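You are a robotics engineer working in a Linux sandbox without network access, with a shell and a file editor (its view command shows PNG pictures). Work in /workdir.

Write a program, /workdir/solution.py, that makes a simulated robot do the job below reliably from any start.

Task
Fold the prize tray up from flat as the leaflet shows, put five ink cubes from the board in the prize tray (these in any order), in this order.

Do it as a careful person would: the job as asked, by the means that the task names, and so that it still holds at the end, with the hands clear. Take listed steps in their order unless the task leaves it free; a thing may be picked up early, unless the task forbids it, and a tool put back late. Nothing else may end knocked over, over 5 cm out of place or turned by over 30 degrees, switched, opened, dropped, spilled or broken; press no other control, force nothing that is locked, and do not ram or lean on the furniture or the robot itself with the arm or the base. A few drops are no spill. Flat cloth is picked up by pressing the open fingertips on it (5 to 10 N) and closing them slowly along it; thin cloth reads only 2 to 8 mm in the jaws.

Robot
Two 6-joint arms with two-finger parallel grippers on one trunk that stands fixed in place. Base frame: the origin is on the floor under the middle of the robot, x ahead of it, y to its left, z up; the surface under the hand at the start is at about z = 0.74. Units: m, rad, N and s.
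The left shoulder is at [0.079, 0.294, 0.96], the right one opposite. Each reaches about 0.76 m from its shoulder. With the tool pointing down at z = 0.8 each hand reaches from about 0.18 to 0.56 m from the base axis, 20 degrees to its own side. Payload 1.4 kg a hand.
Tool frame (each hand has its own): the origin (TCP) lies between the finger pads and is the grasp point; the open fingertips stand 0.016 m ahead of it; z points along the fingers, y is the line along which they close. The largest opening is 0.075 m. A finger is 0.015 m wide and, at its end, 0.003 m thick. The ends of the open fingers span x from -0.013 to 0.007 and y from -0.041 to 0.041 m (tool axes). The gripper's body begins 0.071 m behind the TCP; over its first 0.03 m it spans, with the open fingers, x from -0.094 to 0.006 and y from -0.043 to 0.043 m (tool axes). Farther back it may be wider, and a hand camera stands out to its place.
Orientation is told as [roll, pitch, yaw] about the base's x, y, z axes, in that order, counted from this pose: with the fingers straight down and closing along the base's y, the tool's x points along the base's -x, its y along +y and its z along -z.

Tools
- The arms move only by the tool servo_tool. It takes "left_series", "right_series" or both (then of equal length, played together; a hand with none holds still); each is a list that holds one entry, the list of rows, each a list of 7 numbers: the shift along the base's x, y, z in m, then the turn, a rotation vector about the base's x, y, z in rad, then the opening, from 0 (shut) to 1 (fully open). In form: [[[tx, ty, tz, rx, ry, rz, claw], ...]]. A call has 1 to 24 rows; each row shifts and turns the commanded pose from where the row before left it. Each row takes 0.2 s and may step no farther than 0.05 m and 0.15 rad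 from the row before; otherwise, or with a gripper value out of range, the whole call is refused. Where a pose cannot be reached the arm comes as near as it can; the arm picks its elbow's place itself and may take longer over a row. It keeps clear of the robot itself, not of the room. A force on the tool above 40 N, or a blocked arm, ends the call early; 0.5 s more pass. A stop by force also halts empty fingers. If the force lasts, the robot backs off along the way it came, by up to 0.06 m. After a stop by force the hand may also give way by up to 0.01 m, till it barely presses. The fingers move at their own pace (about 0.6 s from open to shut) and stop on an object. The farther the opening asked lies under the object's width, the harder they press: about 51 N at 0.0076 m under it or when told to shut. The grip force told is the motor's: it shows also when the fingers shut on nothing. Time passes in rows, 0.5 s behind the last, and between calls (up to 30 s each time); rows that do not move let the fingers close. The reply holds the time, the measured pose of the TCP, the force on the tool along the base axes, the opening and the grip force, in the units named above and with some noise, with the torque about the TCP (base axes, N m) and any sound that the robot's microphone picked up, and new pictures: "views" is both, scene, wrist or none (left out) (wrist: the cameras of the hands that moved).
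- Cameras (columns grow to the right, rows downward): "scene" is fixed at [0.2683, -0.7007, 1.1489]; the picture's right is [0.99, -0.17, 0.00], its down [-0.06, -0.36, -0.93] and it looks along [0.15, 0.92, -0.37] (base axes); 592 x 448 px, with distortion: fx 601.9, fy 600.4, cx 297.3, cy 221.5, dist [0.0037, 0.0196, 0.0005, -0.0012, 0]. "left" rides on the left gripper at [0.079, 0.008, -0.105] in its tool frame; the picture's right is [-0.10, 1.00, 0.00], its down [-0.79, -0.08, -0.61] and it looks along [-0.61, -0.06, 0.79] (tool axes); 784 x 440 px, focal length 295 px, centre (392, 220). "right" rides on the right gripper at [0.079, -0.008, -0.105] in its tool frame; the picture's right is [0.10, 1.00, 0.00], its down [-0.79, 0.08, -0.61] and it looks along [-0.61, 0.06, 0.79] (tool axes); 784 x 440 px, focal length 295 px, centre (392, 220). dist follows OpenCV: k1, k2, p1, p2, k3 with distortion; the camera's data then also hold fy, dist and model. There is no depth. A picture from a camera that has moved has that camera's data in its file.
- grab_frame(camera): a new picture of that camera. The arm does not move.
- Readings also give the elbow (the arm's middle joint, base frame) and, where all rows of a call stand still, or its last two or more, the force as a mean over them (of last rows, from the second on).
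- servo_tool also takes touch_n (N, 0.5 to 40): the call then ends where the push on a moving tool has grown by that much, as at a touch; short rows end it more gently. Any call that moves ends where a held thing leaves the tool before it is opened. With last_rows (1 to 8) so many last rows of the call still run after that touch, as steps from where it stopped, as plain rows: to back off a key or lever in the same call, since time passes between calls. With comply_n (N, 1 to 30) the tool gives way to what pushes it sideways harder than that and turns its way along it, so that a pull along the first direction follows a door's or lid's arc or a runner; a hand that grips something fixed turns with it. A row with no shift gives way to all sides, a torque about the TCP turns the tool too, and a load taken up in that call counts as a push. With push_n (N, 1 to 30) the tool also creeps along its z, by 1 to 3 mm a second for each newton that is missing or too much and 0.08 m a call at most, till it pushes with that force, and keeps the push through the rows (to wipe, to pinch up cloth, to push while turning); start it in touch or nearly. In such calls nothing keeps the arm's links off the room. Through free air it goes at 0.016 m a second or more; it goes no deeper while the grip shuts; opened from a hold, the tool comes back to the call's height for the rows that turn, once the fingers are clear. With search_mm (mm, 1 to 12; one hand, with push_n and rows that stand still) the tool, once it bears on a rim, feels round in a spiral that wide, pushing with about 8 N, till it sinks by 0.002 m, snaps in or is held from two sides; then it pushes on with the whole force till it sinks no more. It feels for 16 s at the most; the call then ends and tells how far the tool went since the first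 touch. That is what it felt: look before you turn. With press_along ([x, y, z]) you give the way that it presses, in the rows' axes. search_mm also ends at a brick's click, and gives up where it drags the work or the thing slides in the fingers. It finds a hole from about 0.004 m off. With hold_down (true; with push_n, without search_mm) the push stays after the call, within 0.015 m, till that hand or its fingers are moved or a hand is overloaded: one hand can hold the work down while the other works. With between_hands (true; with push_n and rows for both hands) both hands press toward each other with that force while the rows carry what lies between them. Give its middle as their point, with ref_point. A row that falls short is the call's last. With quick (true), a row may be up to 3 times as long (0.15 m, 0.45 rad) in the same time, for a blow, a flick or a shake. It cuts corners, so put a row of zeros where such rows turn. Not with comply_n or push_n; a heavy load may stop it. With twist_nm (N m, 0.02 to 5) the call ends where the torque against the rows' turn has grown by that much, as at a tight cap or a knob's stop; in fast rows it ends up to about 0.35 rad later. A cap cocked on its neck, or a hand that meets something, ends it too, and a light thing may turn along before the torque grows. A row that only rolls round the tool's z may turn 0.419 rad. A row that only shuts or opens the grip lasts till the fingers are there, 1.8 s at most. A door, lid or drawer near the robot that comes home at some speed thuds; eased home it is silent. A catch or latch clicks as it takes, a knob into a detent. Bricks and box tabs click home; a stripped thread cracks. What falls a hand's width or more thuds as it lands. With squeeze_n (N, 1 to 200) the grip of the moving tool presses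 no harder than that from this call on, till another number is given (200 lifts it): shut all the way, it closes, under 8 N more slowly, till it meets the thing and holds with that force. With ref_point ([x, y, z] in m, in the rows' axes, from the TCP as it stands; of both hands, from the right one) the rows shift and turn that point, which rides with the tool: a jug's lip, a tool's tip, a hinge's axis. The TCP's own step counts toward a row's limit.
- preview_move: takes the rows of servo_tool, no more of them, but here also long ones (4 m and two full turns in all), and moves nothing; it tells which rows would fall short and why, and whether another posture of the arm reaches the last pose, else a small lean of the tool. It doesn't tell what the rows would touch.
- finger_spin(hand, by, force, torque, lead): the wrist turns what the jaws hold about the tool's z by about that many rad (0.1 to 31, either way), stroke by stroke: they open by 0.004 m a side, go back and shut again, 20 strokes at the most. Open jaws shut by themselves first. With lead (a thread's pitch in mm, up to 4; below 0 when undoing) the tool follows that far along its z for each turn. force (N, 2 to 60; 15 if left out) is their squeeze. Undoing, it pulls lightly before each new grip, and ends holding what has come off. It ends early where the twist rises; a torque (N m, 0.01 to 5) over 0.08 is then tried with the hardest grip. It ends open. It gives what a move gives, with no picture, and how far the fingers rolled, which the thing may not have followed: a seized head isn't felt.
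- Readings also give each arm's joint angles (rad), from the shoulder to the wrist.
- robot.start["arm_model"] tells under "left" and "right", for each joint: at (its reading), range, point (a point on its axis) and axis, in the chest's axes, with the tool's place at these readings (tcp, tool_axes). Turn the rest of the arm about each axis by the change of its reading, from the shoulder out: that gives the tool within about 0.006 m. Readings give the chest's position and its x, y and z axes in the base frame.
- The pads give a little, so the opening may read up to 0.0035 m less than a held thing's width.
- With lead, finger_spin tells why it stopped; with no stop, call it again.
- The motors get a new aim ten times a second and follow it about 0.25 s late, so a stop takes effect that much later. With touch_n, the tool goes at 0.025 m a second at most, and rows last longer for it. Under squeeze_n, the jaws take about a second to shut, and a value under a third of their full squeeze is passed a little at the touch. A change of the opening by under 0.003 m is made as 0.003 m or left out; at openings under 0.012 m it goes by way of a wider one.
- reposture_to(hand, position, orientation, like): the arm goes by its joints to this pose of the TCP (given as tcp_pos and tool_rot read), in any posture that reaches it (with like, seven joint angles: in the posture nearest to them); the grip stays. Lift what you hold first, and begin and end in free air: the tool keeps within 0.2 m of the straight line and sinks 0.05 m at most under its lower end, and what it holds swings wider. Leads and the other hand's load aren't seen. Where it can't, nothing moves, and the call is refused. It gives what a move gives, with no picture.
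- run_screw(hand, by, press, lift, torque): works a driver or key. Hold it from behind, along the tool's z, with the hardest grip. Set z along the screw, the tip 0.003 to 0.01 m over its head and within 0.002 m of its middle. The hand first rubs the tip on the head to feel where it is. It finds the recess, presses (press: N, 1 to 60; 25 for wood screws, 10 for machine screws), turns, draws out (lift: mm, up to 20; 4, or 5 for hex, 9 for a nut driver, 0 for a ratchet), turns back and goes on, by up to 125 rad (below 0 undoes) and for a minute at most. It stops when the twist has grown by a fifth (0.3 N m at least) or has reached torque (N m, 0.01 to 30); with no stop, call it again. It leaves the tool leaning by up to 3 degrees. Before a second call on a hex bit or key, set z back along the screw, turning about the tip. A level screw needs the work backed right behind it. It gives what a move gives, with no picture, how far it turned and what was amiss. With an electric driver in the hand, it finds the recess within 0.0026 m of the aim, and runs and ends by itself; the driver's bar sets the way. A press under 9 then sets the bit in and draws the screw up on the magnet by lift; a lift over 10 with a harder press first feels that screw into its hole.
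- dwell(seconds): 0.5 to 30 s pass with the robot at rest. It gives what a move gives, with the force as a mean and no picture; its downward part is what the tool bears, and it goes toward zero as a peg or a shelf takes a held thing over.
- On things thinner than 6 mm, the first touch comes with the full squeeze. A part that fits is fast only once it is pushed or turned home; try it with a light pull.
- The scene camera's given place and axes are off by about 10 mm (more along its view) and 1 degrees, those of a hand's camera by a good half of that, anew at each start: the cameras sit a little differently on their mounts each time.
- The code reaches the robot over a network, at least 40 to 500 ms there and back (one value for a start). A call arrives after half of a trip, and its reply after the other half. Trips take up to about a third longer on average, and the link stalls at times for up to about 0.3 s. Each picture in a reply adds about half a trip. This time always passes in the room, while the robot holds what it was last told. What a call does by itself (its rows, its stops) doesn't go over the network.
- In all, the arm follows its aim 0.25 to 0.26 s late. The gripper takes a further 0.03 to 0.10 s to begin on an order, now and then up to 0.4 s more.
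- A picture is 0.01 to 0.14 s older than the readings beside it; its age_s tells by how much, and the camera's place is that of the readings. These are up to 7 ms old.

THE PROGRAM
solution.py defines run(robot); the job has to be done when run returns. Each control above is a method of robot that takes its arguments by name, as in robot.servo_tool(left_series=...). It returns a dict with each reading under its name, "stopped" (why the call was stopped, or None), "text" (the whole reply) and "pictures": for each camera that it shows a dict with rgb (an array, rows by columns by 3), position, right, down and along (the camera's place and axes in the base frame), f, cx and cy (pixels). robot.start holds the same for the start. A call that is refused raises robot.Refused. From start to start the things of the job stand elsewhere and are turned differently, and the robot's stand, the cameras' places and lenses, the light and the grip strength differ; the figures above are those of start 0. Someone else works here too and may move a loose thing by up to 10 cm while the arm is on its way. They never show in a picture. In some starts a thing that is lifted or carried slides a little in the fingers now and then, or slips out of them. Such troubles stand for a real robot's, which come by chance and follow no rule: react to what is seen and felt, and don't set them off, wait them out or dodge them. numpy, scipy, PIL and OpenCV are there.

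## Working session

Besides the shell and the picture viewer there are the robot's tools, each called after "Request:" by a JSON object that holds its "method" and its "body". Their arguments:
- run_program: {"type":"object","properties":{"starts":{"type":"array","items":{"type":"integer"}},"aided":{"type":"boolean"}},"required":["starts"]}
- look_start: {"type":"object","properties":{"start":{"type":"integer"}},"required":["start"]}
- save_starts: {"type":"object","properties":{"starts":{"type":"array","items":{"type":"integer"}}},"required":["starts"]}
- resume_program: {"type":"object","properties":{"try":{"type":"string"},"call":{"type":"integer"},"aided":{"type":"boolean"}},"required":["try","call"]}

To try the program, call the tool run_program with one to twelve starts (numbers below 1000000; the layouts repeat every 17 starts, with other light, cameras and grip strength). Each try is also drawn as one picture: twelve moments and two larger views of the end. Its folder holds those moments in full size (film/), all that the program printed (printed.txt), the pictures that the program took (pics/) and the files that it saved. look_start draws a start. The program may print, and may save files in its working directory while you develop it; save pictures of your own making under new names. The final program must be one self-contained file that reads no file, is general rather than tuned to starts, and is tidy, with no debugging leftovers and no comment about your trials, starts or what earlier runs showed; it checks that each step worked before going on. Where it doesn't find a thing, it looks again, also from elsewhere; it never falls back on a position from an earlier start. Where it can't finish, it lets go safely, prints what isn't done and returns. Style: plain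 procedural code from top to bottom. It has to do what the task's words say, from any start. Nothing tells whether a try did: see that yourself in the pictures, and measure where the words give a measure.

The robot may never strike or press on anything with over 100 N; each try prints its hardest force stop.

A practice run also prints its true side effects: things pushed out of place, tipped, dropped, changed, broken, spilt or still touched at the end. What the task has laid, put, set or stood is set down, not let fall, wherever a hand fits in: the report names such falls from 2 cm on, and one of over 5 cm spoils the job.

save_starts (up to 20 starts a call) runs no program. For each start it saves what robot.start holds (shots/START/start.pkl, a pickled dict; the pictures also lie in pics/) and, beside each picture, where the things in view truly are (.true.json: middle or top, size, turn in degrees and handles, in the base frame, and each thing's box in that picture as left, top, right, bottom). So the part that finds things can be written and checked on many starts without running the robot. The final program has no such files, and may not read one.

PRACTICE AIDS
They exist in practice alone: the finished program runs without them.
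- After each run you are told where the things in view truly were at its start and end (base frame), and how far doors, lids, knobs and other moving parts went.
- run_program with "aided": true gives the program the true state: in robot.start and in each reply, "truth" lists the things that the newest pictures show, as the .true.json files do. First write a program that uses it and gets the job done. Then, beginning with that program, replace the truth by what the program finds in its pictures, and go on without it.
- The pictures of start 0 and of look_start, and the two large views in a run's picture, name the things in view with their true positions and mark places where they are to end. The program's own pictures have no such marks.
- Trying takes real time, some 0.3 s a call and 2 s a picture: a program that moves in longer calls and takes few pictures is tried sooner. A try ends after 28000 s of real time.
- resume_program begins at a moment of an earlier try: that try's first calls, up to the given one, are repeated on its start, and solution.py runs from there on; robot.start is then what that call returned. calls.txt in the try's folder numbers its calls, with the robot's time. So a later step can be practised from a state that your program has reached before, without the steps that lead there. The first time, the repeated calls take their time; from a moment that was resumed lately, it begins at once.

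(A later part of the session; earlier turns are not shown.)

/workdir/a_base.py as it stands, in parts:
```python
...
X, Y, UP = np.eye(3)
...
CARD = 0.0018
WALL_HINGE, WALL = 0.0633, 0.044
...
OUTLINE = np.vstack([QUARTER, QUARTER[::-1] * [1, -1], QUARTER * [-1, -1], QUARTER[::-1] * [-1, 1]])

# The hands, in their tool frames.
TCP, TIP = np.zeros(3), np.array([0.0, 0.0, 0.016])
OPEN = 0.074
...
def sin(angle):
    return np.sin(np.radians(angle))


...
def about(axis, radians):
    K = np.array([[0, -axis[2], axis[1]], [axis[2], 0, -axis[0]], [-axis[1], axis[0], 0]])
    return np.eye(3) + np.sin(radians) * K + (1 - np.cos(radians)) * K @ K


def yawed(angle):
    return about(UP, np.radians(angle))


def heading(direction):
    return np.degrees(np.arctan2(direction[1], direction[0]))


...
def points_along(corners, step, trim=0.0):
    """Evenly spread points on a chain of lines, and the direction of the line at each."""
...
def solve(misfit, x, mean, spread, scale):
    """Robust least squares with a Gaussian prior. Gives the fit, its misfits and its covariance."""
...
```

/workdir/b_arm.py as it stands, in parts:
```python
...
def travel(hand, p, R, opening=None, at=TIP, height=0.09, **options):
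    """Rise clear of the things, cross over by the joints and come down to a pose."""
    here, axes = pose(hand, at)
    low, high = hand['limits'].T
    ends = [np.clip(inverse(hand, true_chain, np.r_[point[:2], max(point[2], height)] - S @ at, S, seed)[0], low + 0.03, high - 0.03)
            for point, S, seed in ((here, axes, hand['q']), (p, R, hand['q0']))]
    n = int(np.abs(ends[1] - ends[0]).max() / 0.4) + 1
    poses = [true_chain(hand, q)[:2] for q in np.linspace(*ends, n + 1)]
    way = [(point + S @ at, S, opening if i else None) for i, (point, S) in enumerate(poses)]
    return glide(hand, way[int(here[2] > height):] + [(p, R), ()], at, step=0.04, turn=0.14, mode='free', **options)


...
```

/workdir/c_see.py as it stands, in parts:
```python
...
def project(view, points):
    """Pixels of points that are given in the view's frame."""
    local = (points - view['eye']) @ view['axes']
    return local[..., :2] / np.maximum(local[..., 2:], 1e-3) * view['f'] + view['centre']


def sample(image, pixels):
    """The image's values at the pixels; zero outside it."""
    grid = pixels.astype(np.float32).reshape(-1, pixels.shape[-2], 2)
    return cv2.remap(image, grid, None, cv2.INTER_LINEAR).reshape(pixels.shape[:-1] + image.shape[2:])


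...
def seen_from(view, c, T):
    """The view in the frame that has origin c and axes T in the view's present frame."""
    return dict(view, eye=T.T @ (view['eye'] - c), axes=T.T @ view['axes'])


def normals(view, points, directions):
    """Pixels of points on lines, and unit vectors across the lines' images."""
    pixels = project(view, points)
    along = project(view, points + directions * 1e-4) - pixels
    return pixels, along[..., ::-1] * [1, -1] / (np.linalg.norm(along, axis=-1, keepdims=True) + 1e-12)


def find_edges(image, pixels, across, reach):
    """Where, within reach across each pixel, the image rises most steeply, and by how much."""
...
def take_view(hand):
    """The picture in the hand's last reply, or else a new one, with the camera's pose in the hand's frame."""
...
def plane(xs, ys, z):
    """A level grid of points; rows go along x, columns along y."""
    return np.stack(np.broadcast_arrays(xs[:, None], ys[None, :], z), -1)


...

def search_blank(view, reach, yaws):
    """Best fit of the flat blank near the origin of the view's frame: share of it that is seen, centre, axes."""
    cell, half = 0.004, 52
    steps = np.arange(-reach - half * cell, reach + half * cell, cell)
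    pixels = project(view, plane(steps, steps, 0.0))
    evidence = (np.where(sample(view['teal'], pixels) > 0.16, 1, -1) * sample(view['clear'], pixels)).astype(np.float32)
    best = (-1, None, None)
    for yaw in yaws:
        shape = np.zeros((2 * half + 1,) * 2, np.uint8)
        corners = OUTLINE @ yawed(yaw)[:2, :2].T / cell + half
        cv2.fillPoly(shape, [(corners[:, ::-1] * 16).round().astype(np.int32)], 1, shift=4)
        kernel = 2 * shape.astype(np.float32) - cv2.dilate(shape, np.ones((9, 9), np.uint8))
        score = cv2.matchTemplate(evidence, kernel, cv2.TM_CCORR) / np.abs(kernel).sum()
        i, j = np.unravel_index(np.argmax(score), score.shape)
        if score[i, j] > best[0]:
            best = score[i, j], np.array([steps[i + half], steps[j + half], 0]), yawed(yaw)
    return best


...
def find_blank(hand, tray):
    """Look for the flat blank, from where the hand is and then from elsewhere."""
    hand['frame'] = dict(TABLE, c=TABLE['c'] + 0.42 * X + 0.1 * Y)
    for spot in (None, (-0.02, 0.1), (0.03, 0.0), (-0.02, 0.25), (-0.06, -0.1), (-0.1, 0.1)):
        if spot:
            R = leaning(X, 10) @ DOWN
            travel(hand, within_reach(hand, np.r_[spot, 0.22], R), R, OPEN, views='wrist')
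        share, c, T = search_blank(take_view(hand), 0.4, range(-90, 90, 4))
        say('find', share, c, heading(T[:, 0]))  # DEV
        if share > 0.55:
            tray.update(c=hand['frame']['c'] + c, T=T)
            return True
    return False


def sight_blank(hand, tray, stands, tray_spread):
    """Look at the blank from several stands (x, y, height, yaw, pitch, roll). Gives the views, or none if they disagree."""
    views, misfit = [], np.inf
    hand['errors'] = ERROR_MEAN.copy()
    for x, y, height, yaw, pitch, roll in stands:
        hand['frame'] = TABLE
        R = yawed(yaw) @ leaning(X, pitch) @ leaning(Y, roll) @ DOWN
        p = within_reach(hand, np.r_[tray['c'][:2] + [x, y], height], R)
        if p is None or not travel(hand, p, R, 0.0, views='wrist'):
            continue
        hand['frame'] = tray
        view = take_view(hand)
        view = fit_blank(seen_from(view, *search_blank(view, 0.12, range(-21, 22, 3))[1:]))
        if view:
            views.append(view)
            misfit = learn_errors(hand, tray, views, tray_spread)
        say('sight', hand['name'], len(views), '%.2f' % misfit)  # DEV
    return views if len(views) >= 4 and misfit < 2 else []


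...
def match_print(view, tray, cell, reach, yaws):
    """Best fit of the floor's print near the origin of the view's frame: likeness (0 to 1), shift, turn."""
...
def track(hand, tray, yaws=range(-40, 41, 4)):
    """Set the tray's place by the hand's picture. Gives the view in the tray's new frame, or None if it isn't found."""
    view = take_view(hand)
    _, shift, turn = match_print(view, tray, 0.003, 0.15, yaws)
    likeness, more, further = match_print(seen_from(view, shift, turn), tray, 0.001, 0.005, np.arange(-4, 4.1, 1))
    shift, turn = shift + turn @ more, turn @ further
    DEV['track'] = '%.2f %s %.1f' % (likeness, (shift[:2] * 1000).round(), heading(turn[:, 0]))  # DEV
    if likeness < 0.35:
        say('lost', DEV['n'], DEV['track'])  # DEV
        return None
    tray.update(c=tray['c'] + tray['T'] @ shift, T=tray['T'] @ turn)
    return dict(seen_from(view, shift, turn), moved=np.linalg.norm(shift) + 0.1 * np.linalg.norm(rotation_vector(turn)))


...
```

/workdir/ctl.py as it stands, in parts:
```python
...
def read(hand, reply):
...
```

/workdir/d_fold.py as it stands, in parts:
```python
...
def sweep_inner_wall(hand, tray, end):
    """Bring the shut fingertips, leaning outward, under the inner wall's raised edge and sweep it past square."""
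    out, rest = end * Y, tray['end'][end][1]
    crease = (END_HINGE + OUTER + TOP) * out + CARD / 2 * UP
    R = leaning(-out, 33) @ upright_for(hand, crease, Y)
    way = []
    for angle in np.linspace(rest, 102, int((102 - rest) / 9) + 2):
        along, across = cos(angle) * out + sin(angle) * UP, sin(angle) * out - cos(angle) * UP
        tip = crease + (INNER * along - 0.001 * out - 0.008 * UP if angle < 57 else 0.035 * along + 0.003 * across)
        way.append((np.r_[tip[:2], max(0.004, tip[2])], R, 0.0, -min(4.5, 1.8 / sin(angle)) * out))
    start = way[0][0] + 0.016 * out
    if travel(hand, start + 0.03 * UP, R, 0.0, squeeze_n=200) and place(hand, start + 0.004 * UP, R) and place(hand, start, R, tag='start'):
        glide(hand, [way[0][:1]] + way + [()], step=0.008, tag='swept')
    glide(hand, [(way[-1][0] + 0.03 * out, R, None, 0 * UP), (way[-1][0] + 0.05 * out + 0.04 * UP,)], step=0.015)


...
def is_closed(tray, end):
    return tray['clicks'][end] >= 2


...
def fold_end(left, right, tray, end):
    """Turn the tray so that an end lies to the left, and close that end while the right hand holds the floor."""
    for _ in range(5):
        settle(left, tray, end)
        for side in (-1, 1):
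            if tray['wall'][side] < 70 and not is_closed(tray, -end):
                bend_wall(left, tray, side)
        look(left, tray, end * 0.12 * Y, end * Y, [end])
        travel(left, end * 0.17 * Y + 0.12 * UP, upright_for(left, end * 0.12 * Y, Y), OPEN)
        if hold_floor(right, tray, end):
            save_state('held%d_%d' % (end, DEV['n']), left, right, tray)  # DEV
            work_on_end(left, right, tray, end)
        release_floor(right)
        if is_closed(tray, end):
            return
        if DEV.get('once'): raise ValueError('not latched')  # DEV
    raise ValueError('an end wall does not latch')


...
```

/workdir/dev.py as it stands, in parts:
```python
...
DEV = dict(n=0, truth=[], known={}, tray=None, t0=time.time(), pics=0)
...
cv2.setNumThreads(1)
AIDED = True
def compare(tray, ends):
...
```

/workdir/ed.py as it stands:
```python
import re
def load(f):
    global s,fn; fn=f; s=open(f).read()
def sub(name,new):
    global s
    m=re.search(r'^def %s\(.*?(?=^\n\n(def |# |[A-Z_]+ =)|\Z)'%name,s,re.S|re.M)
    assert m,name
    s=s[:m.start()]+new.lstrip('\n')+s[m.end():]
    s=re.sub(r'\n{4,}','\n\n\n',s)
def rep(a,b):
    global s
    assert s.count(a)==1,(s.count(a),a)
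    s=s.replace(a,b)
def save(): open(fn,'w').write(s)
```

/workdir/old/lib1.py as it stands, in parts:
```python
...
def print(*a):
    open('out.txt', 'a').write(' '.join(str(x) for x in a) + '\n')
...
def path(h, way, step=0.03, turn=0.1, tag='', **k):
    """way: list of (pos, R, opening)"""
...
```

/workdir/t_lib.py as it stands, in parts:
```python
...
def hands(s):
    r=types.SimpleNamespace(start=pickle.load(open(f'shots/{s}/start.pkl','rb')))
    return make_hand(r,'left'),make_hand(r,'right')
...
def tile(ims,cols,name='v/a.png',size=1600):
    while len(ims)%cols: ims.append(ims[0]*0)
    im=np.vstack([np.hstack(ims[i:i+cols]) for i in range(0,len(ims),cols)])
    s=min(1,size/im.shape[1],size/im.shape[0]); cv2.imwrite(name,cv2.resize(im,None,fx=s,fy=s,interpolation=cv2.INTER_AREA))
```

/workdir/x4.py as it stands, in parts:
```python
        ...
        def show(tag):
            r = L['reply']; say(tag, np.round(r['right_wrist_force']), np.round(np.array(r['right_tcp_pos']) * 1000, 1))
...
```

```bash
cd /workdir; cat t_lib.py; python3 - <<'EOF'
import json,glob
for s in range(17):
    T={}
    cubes=[];board=None;others=set()
    for f in glob.glob(f'shots/{s}/pics/*.true.json'):
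        for t in json.load(open(f))['things']:
            if t['name']=='ink cube': T[tuple(t['centre'][:2])]=t['yaw']
            elif t['name']=='board': board=t
            elif not t['name'].startswith('prize'): others.add((t['name'],tuple(round(v,2) for v in t.get('centre',t.get('top'))[:2])))
    print(s,board['centre'][:2],board['yaw'],' '.join('%d,%d,%d'%(k[0]*1000,k[1]*1000,v) for k,v in sorted(T.items())),'|',' '.join('%s%s'%(n[-8:],p) for n,p in sorted(others) if abs(p[1])<0.6 and p[0]<0.75)[:90])
EOF
```

```text
import pickle,glob,types,sys,os
for f in ['a_base.py','b_arm.py','c_see.py']+sorted(glob.glob('d_*.py')+glob.glob('e_*.py'))+['dev.py']: exec(compile(open(f).read(),f,'exec'))
def keep(*a): pass
def say(*a): print(*a)
def hands(s):
    r=types.SimpleNamespace(start=pickle.load(open(f'shots/{s}/start.pkl','rb')))
    return make_hand(r,'left'),make_hand(r,'right')
def load_view(d,n,frame=None):
    k=pickle.load(open(f'{d}/k/{n:04d}.pkl','rb')); h=k['hand']; h['frame']=frame or k['frame']
    h['reply']=dict(pictures={h['name']:dict(rgb=np.ascontiguousarray(cv2.imread(f'{d}/k/{n:04d}.jpg')[...,::-1]))})
    return take_view(h),k
def tile(ims,cols,name='v/a.png',size=1600):
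    while len(ims)%cols: ims.append(ims[0]*0)
    im=np.vstack([np.hstack(ims[i:i+cols]) for i in range(0,len(ims),cols)])
    s=min(1,size/im.shape[1],size/im.shape[0]); cv2.imwrite(name,cv2.resize(im,None,fx=s,fy=s,interpolation=cv2.INTER_AREA))
0 [0.405, -0.11] -90.0 325,-149,-95 325,-71,-87 405,-149,-88 405,-71,-94 485,-110,-86 | Traceback (most recent call last):
  File "<stdin>", line 10, in <module>
TypeError: 'NoneType' object is not subscriptable
```

```bash
cd /workdir; python3 - <<'EOF'
import json,glob
for s in range(17):
    T={}
    cubes=[];board=dict(centre=[0,0],yaw=0);others=set()
    for f in glob.glob(f'shots/{s}/pics/*.true.json'):
        for t in json.load(open(f))['things']:
            if t['name']=='ink cube': T[tuple(t['centre'][:2])]=t['yaw']
            elif t['name']=='board': board=t
            elif not t['name'].startswith('prize') and t.get('centre'): others.add((t['name'],tuple(round(v,2) for v in t['centre'][:2])))
    print(s,board['centre'][:2],board['yaw'],' '.join('%d,%d,%d'%(k[0]*1000,k[1]*1000,v) for k,v in sorted(T.items())),'|',' '.join('%s%s'%(n[-8:],p) for n,p in sorted(others) if abs(p[1])<0.6 and p[0]<0.75)[:90].replace(' ',''))
EOF
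python3 - <<'EOF'
exec(open('/workdir/t_lib.py').read())
ims=[cv2.imread(f'shots/{s}/pics/000_right.png') if os.path.exists(f'shots/{s}/pics/000_right.png') else cv2.imread(glob.glob(f'shots/{s}/pics/*right*.png')[0]) for s in (0,3,6,7,11,14)]
tile(ims,2)
EOF
```

```text
0 [0.405, -0.11] -90.0 325,-149,-95 325,-71,-87 405,-149,-88 405,-71,-94 485,-110,-86 | 
1 [0, 0] 0 380,-225,-102 390,-147,-94 459,-235,-95 469,-158,-101 544,-207,-93 | 
2 [0.471, -0.162] 97.0 392,-172,101 466,-123,99 476,-201,93 546,-113,92 556,-190,100 | t-shirt(0.5,-0.41)
3 [0.316, -0.175] 78.0 238,-158,82 308,-213,74 324,-137,80 386,-230,81 402,-154,73 | t-shirt(0.4,-0.41)
4 [0.406, -0.204] -87.0 324,-169,-84 328,-247,-92 404,-165,-91 408,-243,-85 486,-200,-83 | 
5 [0.397, -0.164] -93.0 315,-198,-98 319,-121,-90 395,-202,-91 399,-125,-97 477,-168,-89 | t-shirt(0.45,-0.41)
6 [0.394, -0.013] -91.0 313,-50,-96 314,28,-88 393,-52,-89 394,26,-95 474,-14,-87 | t-shirt(0.45,-0.26)
7 [0.512, -0.061] -93.0 430,-97,-98 434,-19,-90 510,-100,-91 514,-23,-97 592,-65,-89 | t-shirt(0.55,-0.31)
8 [0, 0] 0 301,-150,-110 321,-75,-102 378,-171,-103 399,-96,-109 465,-155,-101 | t-shirt(0.45,-0.36)
9 [0.385, -0.12] 98.0 306,-131,102 380,-82,100 390,-159,94 459,-71,93 470,-148,101 | t-shirt(0.45,-0.36)
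10 [0.524, -0.062] -90.0 443,-23,-87 444,-101,-95 523,-23,-94 524,-101,-88 604,-61,-86 | 
11 [0, 0] 0 289,-18,-104 301,59,-96 368,-31,-97 380,46,-103 453,-5,-95 | t-shirt(0.4,-0.56)t-shirt(0.45,-0.26)
12 [0, 0] 0 347,-89,-102 356,-11,-94 427,-98,-95 436,-20,-101 511,-68,-93 | 
13 [0.497, -0.163] -96.0 413,-194,-101 421,-116,-93 492,-202,-94 501,-124,-100 576,-171,-92 | t-shirt(0.55,-0.41)
14 [0, 0] 0 426,-276,94 506,-315,86 506,-237,92 586,-315,93 586,-237,85 | 
15 [0.428, -0.244] 104.0 350,-263,108 418,-206,106 437,-281,100 495,-186,99 515,-261,107 | t-shirt(0.5,-0.46)
16 [0.424, -0.159] -99.0 339,-185,-104 351,-108,-96 418,-197,-97 430,-120,-103 503,-171,-95 | 
```

View /workdir/v/a.png

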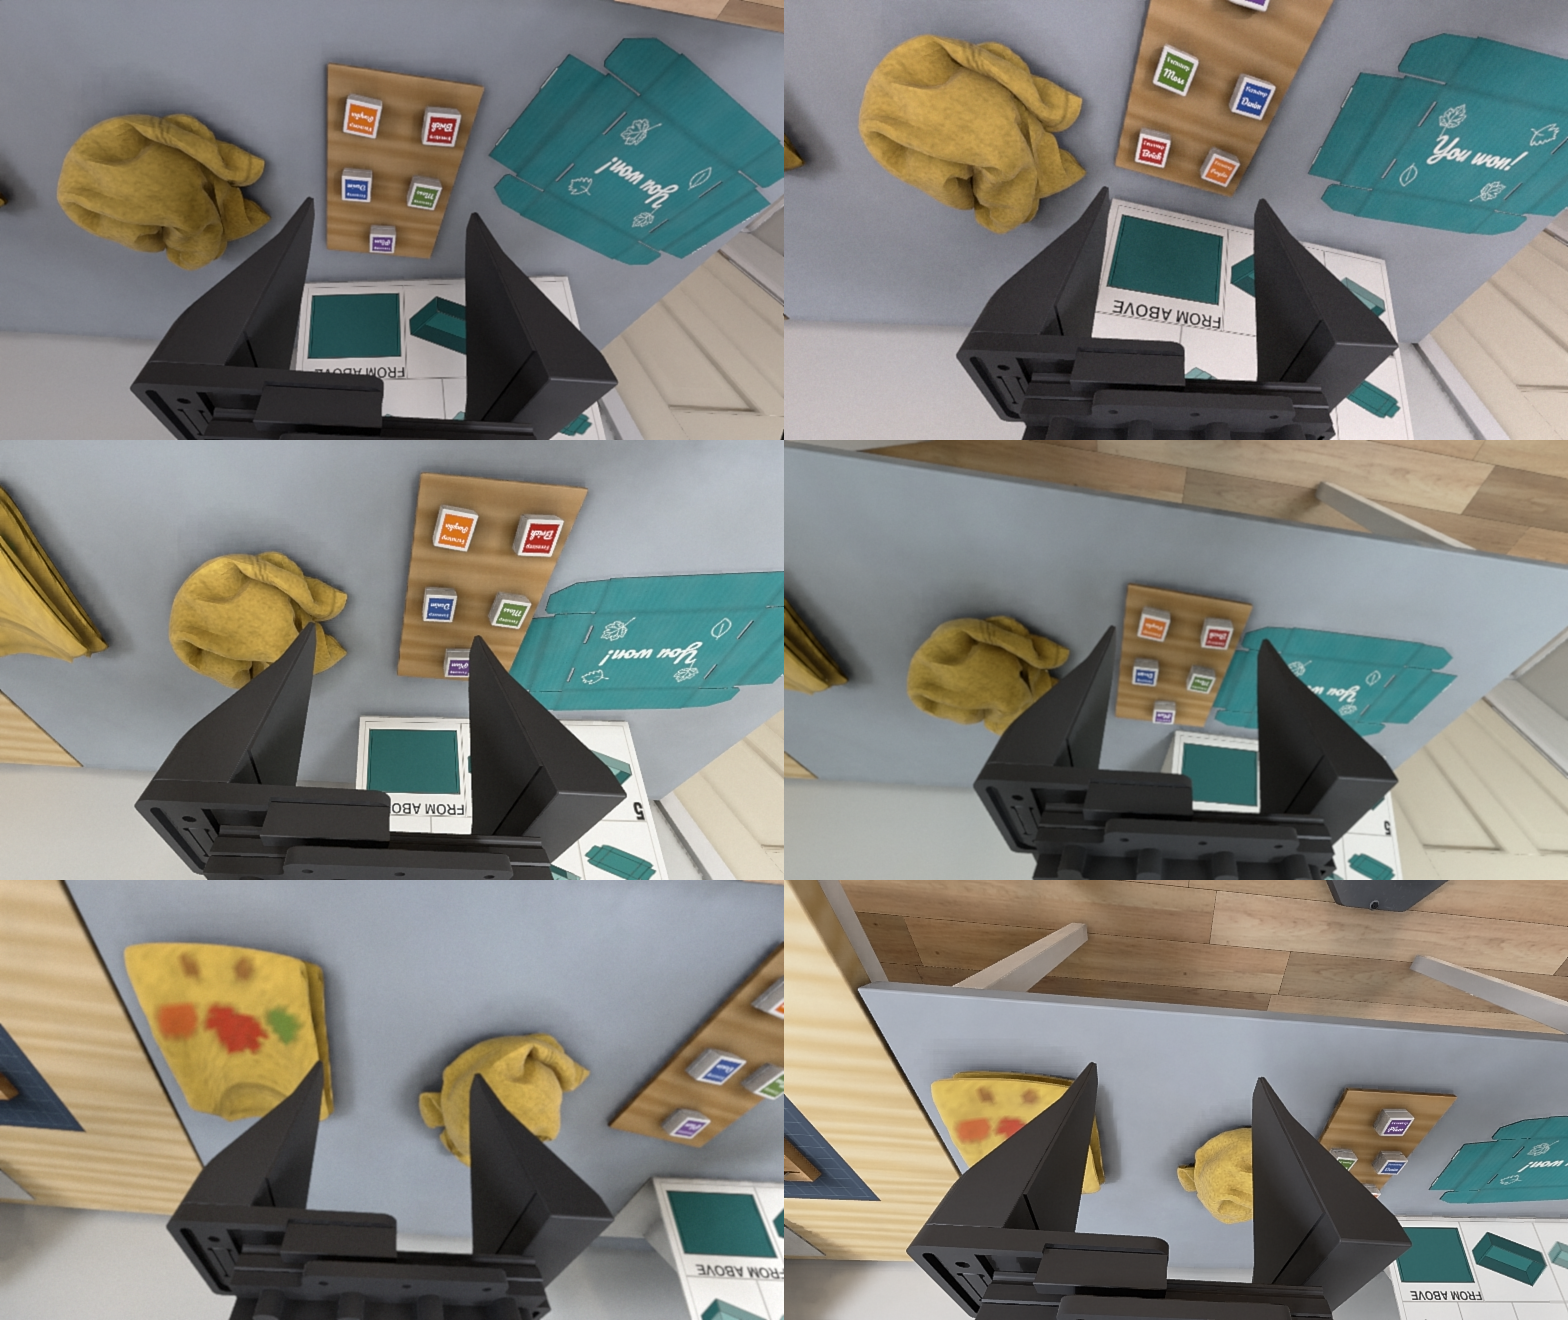

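```bash
cd /workdir; python3 - <<'EOF'
import json,glob
seen={}
for s in (0,2,3,7,10,13):
    for f in glob.glob(f'shots/{s}/pics/*.true.json'):
        for t in json.load(open(f))['things']:
            if not t['name'].startswith(('prize','ink')): seen[s,t['name']]=(t.get('centre'),t.get('size'),t.get('foot_top_z'),t.get('tilt'))
for k,v in seen.items():
    if k[0] in (3,10): print(k,v)
EOF
python3 - <<'EOF'
exec(open('/workdir/t_lib.py').read())
ims=[cv2.imread(glob.glob(f'shots/{s}/pics/*scene*.png')[0]) for s in (3,10)]
tile(ims,2)
EOF
```

```text
(3, 'board') ([0.316, -0.175, 0.745], [0.15, 0.24, 0.01], [0.74, 0.75], 0)
(3, 'leaf-stamped t-shirt') ([0.398, -0.406, 0.77], None, None, None)
(10, 'board') ([0.524, -0.062, 0.745], [0.15, 0.24, 0.01], [0.74, 0.75], 0)
```

View /workdir/v/a.png

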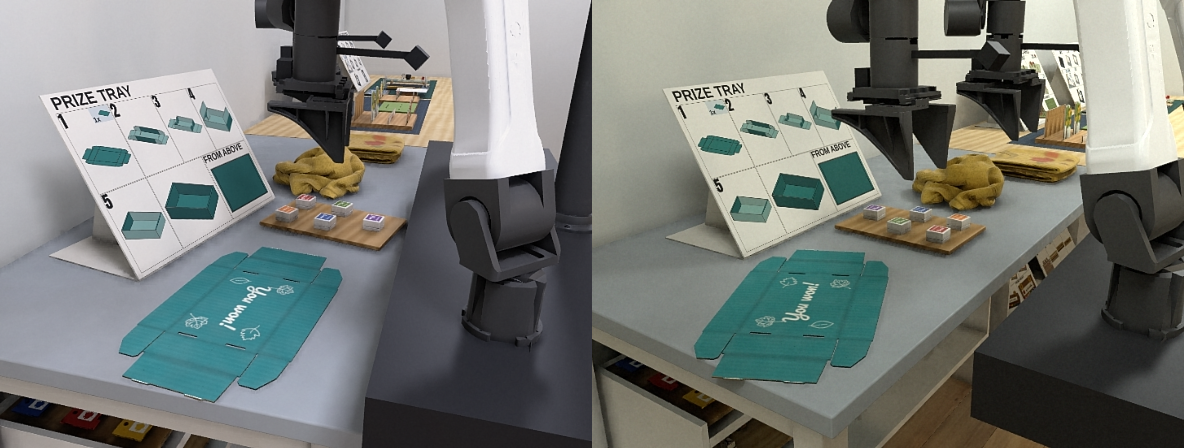

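```bash
cd /workdir; python3 - <<'EOF'
exec(open('ed.py').read())
load('a_base.py')
rep('''
# The hands, in their tool frames.''','''BOX = np.array([[1, 1], [1, -1], [-1, -1], [-1, 1]]) * [0.0655, 0.097]

# The ink cubes.
CUBES, CUBE, CUBE_HEIGHT, LABEL, BOARD = 5, 0.032, 0.02, 0.026, 0.01

# The hands, in their tool frames.''')
save()
load('b_arm.py')
rep("way = [(point + S @ at, S, opening if i else None) for i, (point, S) in enumerate(poses)]",
    "way = [(np.maximum(point + S @ at, [-1, -1, height - 0.005]), S, opening if i else None) for i, (point, S) in enumerate(poses)]")
save()
load('c_see.py')
sub('search_blank','''
def search_outline(view, outline, reach, yaws, cell=0.004, height=0.0):
    """Best fit of a teal shape near the origin of the view's frame: share of it that is seen, centre, axes.

    Of a shape with a height only the rim counts, as things may stand in it.
    """
    half = int(np.linalg.norm(outline, axis=1).max() / cell) + 5
    steps = np.arange(-half - int(reach / cell), half + int(reach / cell) + 1) * cell
    pixels = project(view, np.array([plane(steps, steps, z) for z in (0.0, height)]))
    evidence = (np.where(sample(view['teal'], pixels) > 0.16, 1, -1) * sample(view['clear'], pixels)).min(0).astype(np.float32)
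    best, square = (-1, None, None), np.ones((9, 9), np.uint8)
    for yaw in yaws:
        shape = np.zeros((2 * half + 1,) * 2, np.uint8)
        corners = outline @ yawed(yaw)[:2, :2].T / cell + half
        cv2.fillPoly(shape, [(corners[:, ::-1] * 16).round().astype(np.int32)], 1, shift=4)
        kernel = 2 * shape.astype(np.float32) - cv2.dilate(shape, square) - (height > 0) * cv2.erode(shape, square)
        score = cv2.matchTemplate(evidence, kernel, cv2.TM_CCORR) / np.abs(kernel).sum()
        i, j = np.unravel_index(np.argmax(score), score.shape)
        if score[i, j] > best[0]:
            best = score[i, j], np.array([steps[i + half], steps[j + half], 0]), yawed(yaw)
    return best
''')
rep("search_blank(take_view(hand), 0.4, range(-90, 90, 4))","search_outline(take_view(hand), OUTLINE, 0.4, range(-90, 90, 4))")
rep("search_blank(view, 0.12, range(-21, 22, 3))","search_outline(view, OUTLINE, 0.12, range(-21, 22, 3))")
rep('''    _, shift, turn = match_print(view, tray, 0.003, 0.15, yaws)
    likeness, more, further = match_print(seen_from(view, shift, turn), tray, 0.001, 0.005, np.arange(-4, 4.1, 1))
''','''    if is_closed(tray, -1) and is_closed(tray, 1):
        likeness, shift, turn = search_outline(view, BOX, 0.15, yaws, 0.003, WALL)
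        _, more, further = search_outline(seen_from(view, shift, turn), BOX, 0.005, range(-3, 4), 0.001, WALL)
    else:
        _, shift, turn = match_print(view, tray, 0.003, 0.15, yaws)
        likeness, more, further = match_print(seen_from(view, shift, turn), tray, 0.001, 0.005, np.arange(-4, 4.1, 1))
''')
save()
load('d_fold.py')
rep("for angle in np.linspace(rest, 102, int((102 - rest) / 9) + 2):","for angle in np.linspace(rest, 120, int((120 - rest) / 9) + 2):")
rep("-min(4.5, 1.8 / sin(angle)) * out))","-min(4.5, 2.4 / sin(angle)) * out))")
rep("(way[-1][0] + 0.03 * out, R, None, 0 * UP), (way[-1][0] + 0.05 * out + 0.04 * UP,)","(way[-1][0] + 0.035 * out + 0.008 * UP, R, None, 0 * UP), (way[-1][0] + 0.06 * out + 0.05 * UP,)")
rep('''        if DEV.get('once'): raise ValueError('not latched')  # DEV\n''','')
save()
load('dev.py')
rep("AIDED = True","AIDED = False")
save()
EOF
cat > e_cubes.py <<'EOF'
# ---------------------------------------------------------------- the ink cubes
# A cube is a frame on the table: 'c' is the middle of its top face.

SLOTS = [np.array([x, y, CARD + CUBE_HEIGHT]) for y in (0.048, 0, -0.048) for x in (-0.025, 0.025)]
GRIP_DEPTH, CARRY_HEIGHT = 0.013, 0.075


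def fit_label(view, c, T):
    """Refine a cube's pose on the edges of its label; None if they don't show."""
    corners = np.array([[1, 1, 0], [-1, 1, 0], [-1, -1, 0], [1, -1, 0], [1, 1, 0]]) * LABEL / 2
    points, directions = points_along(corners[::-1], 0.002, 0.002)
    image = view['rgb'].min(2)

    def label(x):
        return seen_from(view, c + x[:3], about(UP, x[3]) @ T)

    x = np.zeros(4)
    for reach in (4, 2, 2):
        pixels, across = normals(label(x), points, directions)
        edges, rise = find_edges(image, pixels, across, reach)
        good = (rise > 0.08 * sample(image, edges + across)) & (sample(view['clear'], edges) > 0.99)
        x, misfits, _ = solve(lambda x: 3 * ((project(label(x), points) - edges) * across).sum(1)[good],
                              x, np.zeros(4), np.array([0.02, 0.02, 0.007, 0.2]), 1.5)
    return dict(c=c + x[:3], T=about(UP, x[3]) @ T) if np.sum(np.abs(misfits) < 2.5) > 0.55 * len(points) else None


def search_cubes(view, centre, reach):
    """The cubes that show around a place, by their coloured square labels in white rims."""
    cell = 0.001
    steps = np.arange(-reach, reach, cell)
    grid = plane(centre[0] + steps, centre[1] + steps, centre[2])
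    pixels = project(view, grid)
    rgb = sample(view['rgb'], pixels) + 10
    red, green, blue = np.moveaxis(rgb, 2, 0)
    colour = (1 - rgb.min(2) / rgb.max(2)) * (sample(view['clear'], pixels) > 0.99)
    teal = (red < 0.75 * green) & (np.abs(blue - green) < 0.25 * green)
    offsets = plane(np.arange(-23, 24) * cell, np.arange(-23, 24) * cell, 0.0)
    yaws, scores = np.arange(-45, 45, 7.5), []
    for yaw in yaws:
        sides = []
        for k in range(4):
            out, along = np.moveaxis((offsets @ yawed(yaw + 90 * k))[..., :2], 2, 0)
            inner, rim = (np.maximum(0, 1 - np.abs(out - at) / 0.0013) * (np.abs(along) < 0.011) for at in (LABEL / 2 - 0.002, LABEL / 2 + 0.0017))
            sides.append(cv2.filter2D(colour * ~teal, -1, inner / inner.sum()) - cv2.filter2D(colour, -1, rim / rim.sum()))
        scores.append(np.min(sides, 0))
    score, cubes = np.max(scores, 0), []
    for i, j in np.argwhere((score > 0.09) & (score == cv2.dilate(score, np.ones((31, 31), np.uint8)))):
        cube = fit_label(view, grid[i, j], yawed(yaws[np.argmax([layer[i, j] for layer in scores])]))
        if cube: cube['score'] = score[i, j]  # DEV
        cubes += [cube] if cube else []
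    return cubes
EOF
cat > t_cu.py <<'EOF'
exec(open('t_lib.py').read())
import json,time
for s in range(17):
    L,R=hands(s)
    tr_=[t for t in json.load(open(glob.glob(f'shots/{s}/pics/*right*.true.json')[0]))['things'] if t['name']=='ink cube']
    v=take_view(R); t0=time.time()
    cs=search_cubes(v,np.array([0.42,-0.12,0.03]),0.27)
    out=[]
    for c in cs:
        d=[np.r_[t['centre'][:2],0.03]-c['c'] for t in tr_]
        k=np.argmin([np.linalg.norm(x) for x in d]) if d else None
        out.append('%.2f(%d,%d,z%d,%d)'%(c['score'],*(d[k][:2]*1000),c['c'][2]*1000,(heading(c['T'][:,0])-tr_[k]['yaw']+45)%90-45) if d else '?')
    print(s,len(tr_),len(cs),' '.join(out),'%.1fs'%(time.time()-t0))
EOF
python3 t_cu.py
```

```text
0 5 5 0.52(4,10,z21,-1) 0.41(1,7,z16,-1) 0.31(0,14,z14,-1) 0.13(-2,10,z13,-1) 0.13(-3,15,z13,-2) 1.9s
1 5 4 0.28(0,-14,z20,2) 0.23(3,-15,z22,3) 0.10(-1,-21,z23,3) 0.10(-48,-38,z5,7) 1.8s
2 5 5 0.31(2,-5,z24,0) 0.17(-3,-9,z20,0) 0.17(-3,-6,z19,0) 0.31(-5,-10,z20,0) 0.25(-4,-7,z20,0) 2.4s
3 5 4 0.33(0,2,z23,0) 0.34(-1,0,z19,0) 0.37(-3,2,z21,0) 0.40(-4,0,z20,0) 2.0s
4 5 5 0.62(1,-7,z29,-3) 0.55(-3,-8,z32,-3) 0.50(0,-2,z29,-3) 0.29(-4,-3,z30,-3) 0.32(-3,1,z28,-4) 1.9s
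5 5 4 0.62(-2,3,z23,0) 0.48(-1,0,z20,0) 0.52(-3,2,z25,0) 0.27(-3,0,z23,0) 2.1s
6 5 5 0.50(9,-3,z24,2) 0.53(6,-1,z24,2) 0.21(7,-7,z23,1) 0.28(3,-5,z21,2) 0.09(-24,-20,z18,5) 1.6s
7 5 3 0.28(0,20,z10,-1) 0.18(-4,16,z5,-2) 0.11(-4,25,z6,-2) 1.5s
8 5 2 0.22(-10,-6,z13,-1) 0.13(-11,-5,z15,-1) 2.1s
9 5 4 0.25(-5,-7,z21,2) 0.28(-5,-12,z24,2) 0.19(-9,-10,z24,1) 0.23(-10,-13,z29,1) 2.3s
10 5 4 0.30(-4,-7,z21,1) 0.31(-5,-4,z21,1) 0.09(-5,-9,z23,2) 0.15(-10,-6,z18,1) 2.1s
11 5 2 0.24(4,-25,z26,0) 0.12(-2,-33,z21,0) 2.1s
12 5 3 0.32(-8,-5,z22,0) 0.13(-10,-5,z23,0) 0.19(-13,-7,z20,0) 2.4s
13 5 5 0.36(-4,-7,z22,3) 0.30(0,-9,z22,3) 0.26(-10,-11,z22,3) 0.10(-3,-14,z23,3) 0.13(-8,-17,z25,3) 2.2s
14 5 3 0.09(-1,-8,z12,1) 0.17(-6,-13,z10,0) 0.09(-19,9,z26,-1) 2.1s
15 5 4 0.29(-13,-2,z29,0) 0.36(-15,-3,z34,0) 0.22(-13,0,z36,0) 0.20(-8,1,z47,0) 2.0s
16 5 5 0.45(-6,-3,z24,2) 0.39(-4,-6,z23,2) 0.30(-10,-6,z24,2) 0.16(-6,-8,z26,2) 0.14(-11,-10,z27,2) 2.1s
```

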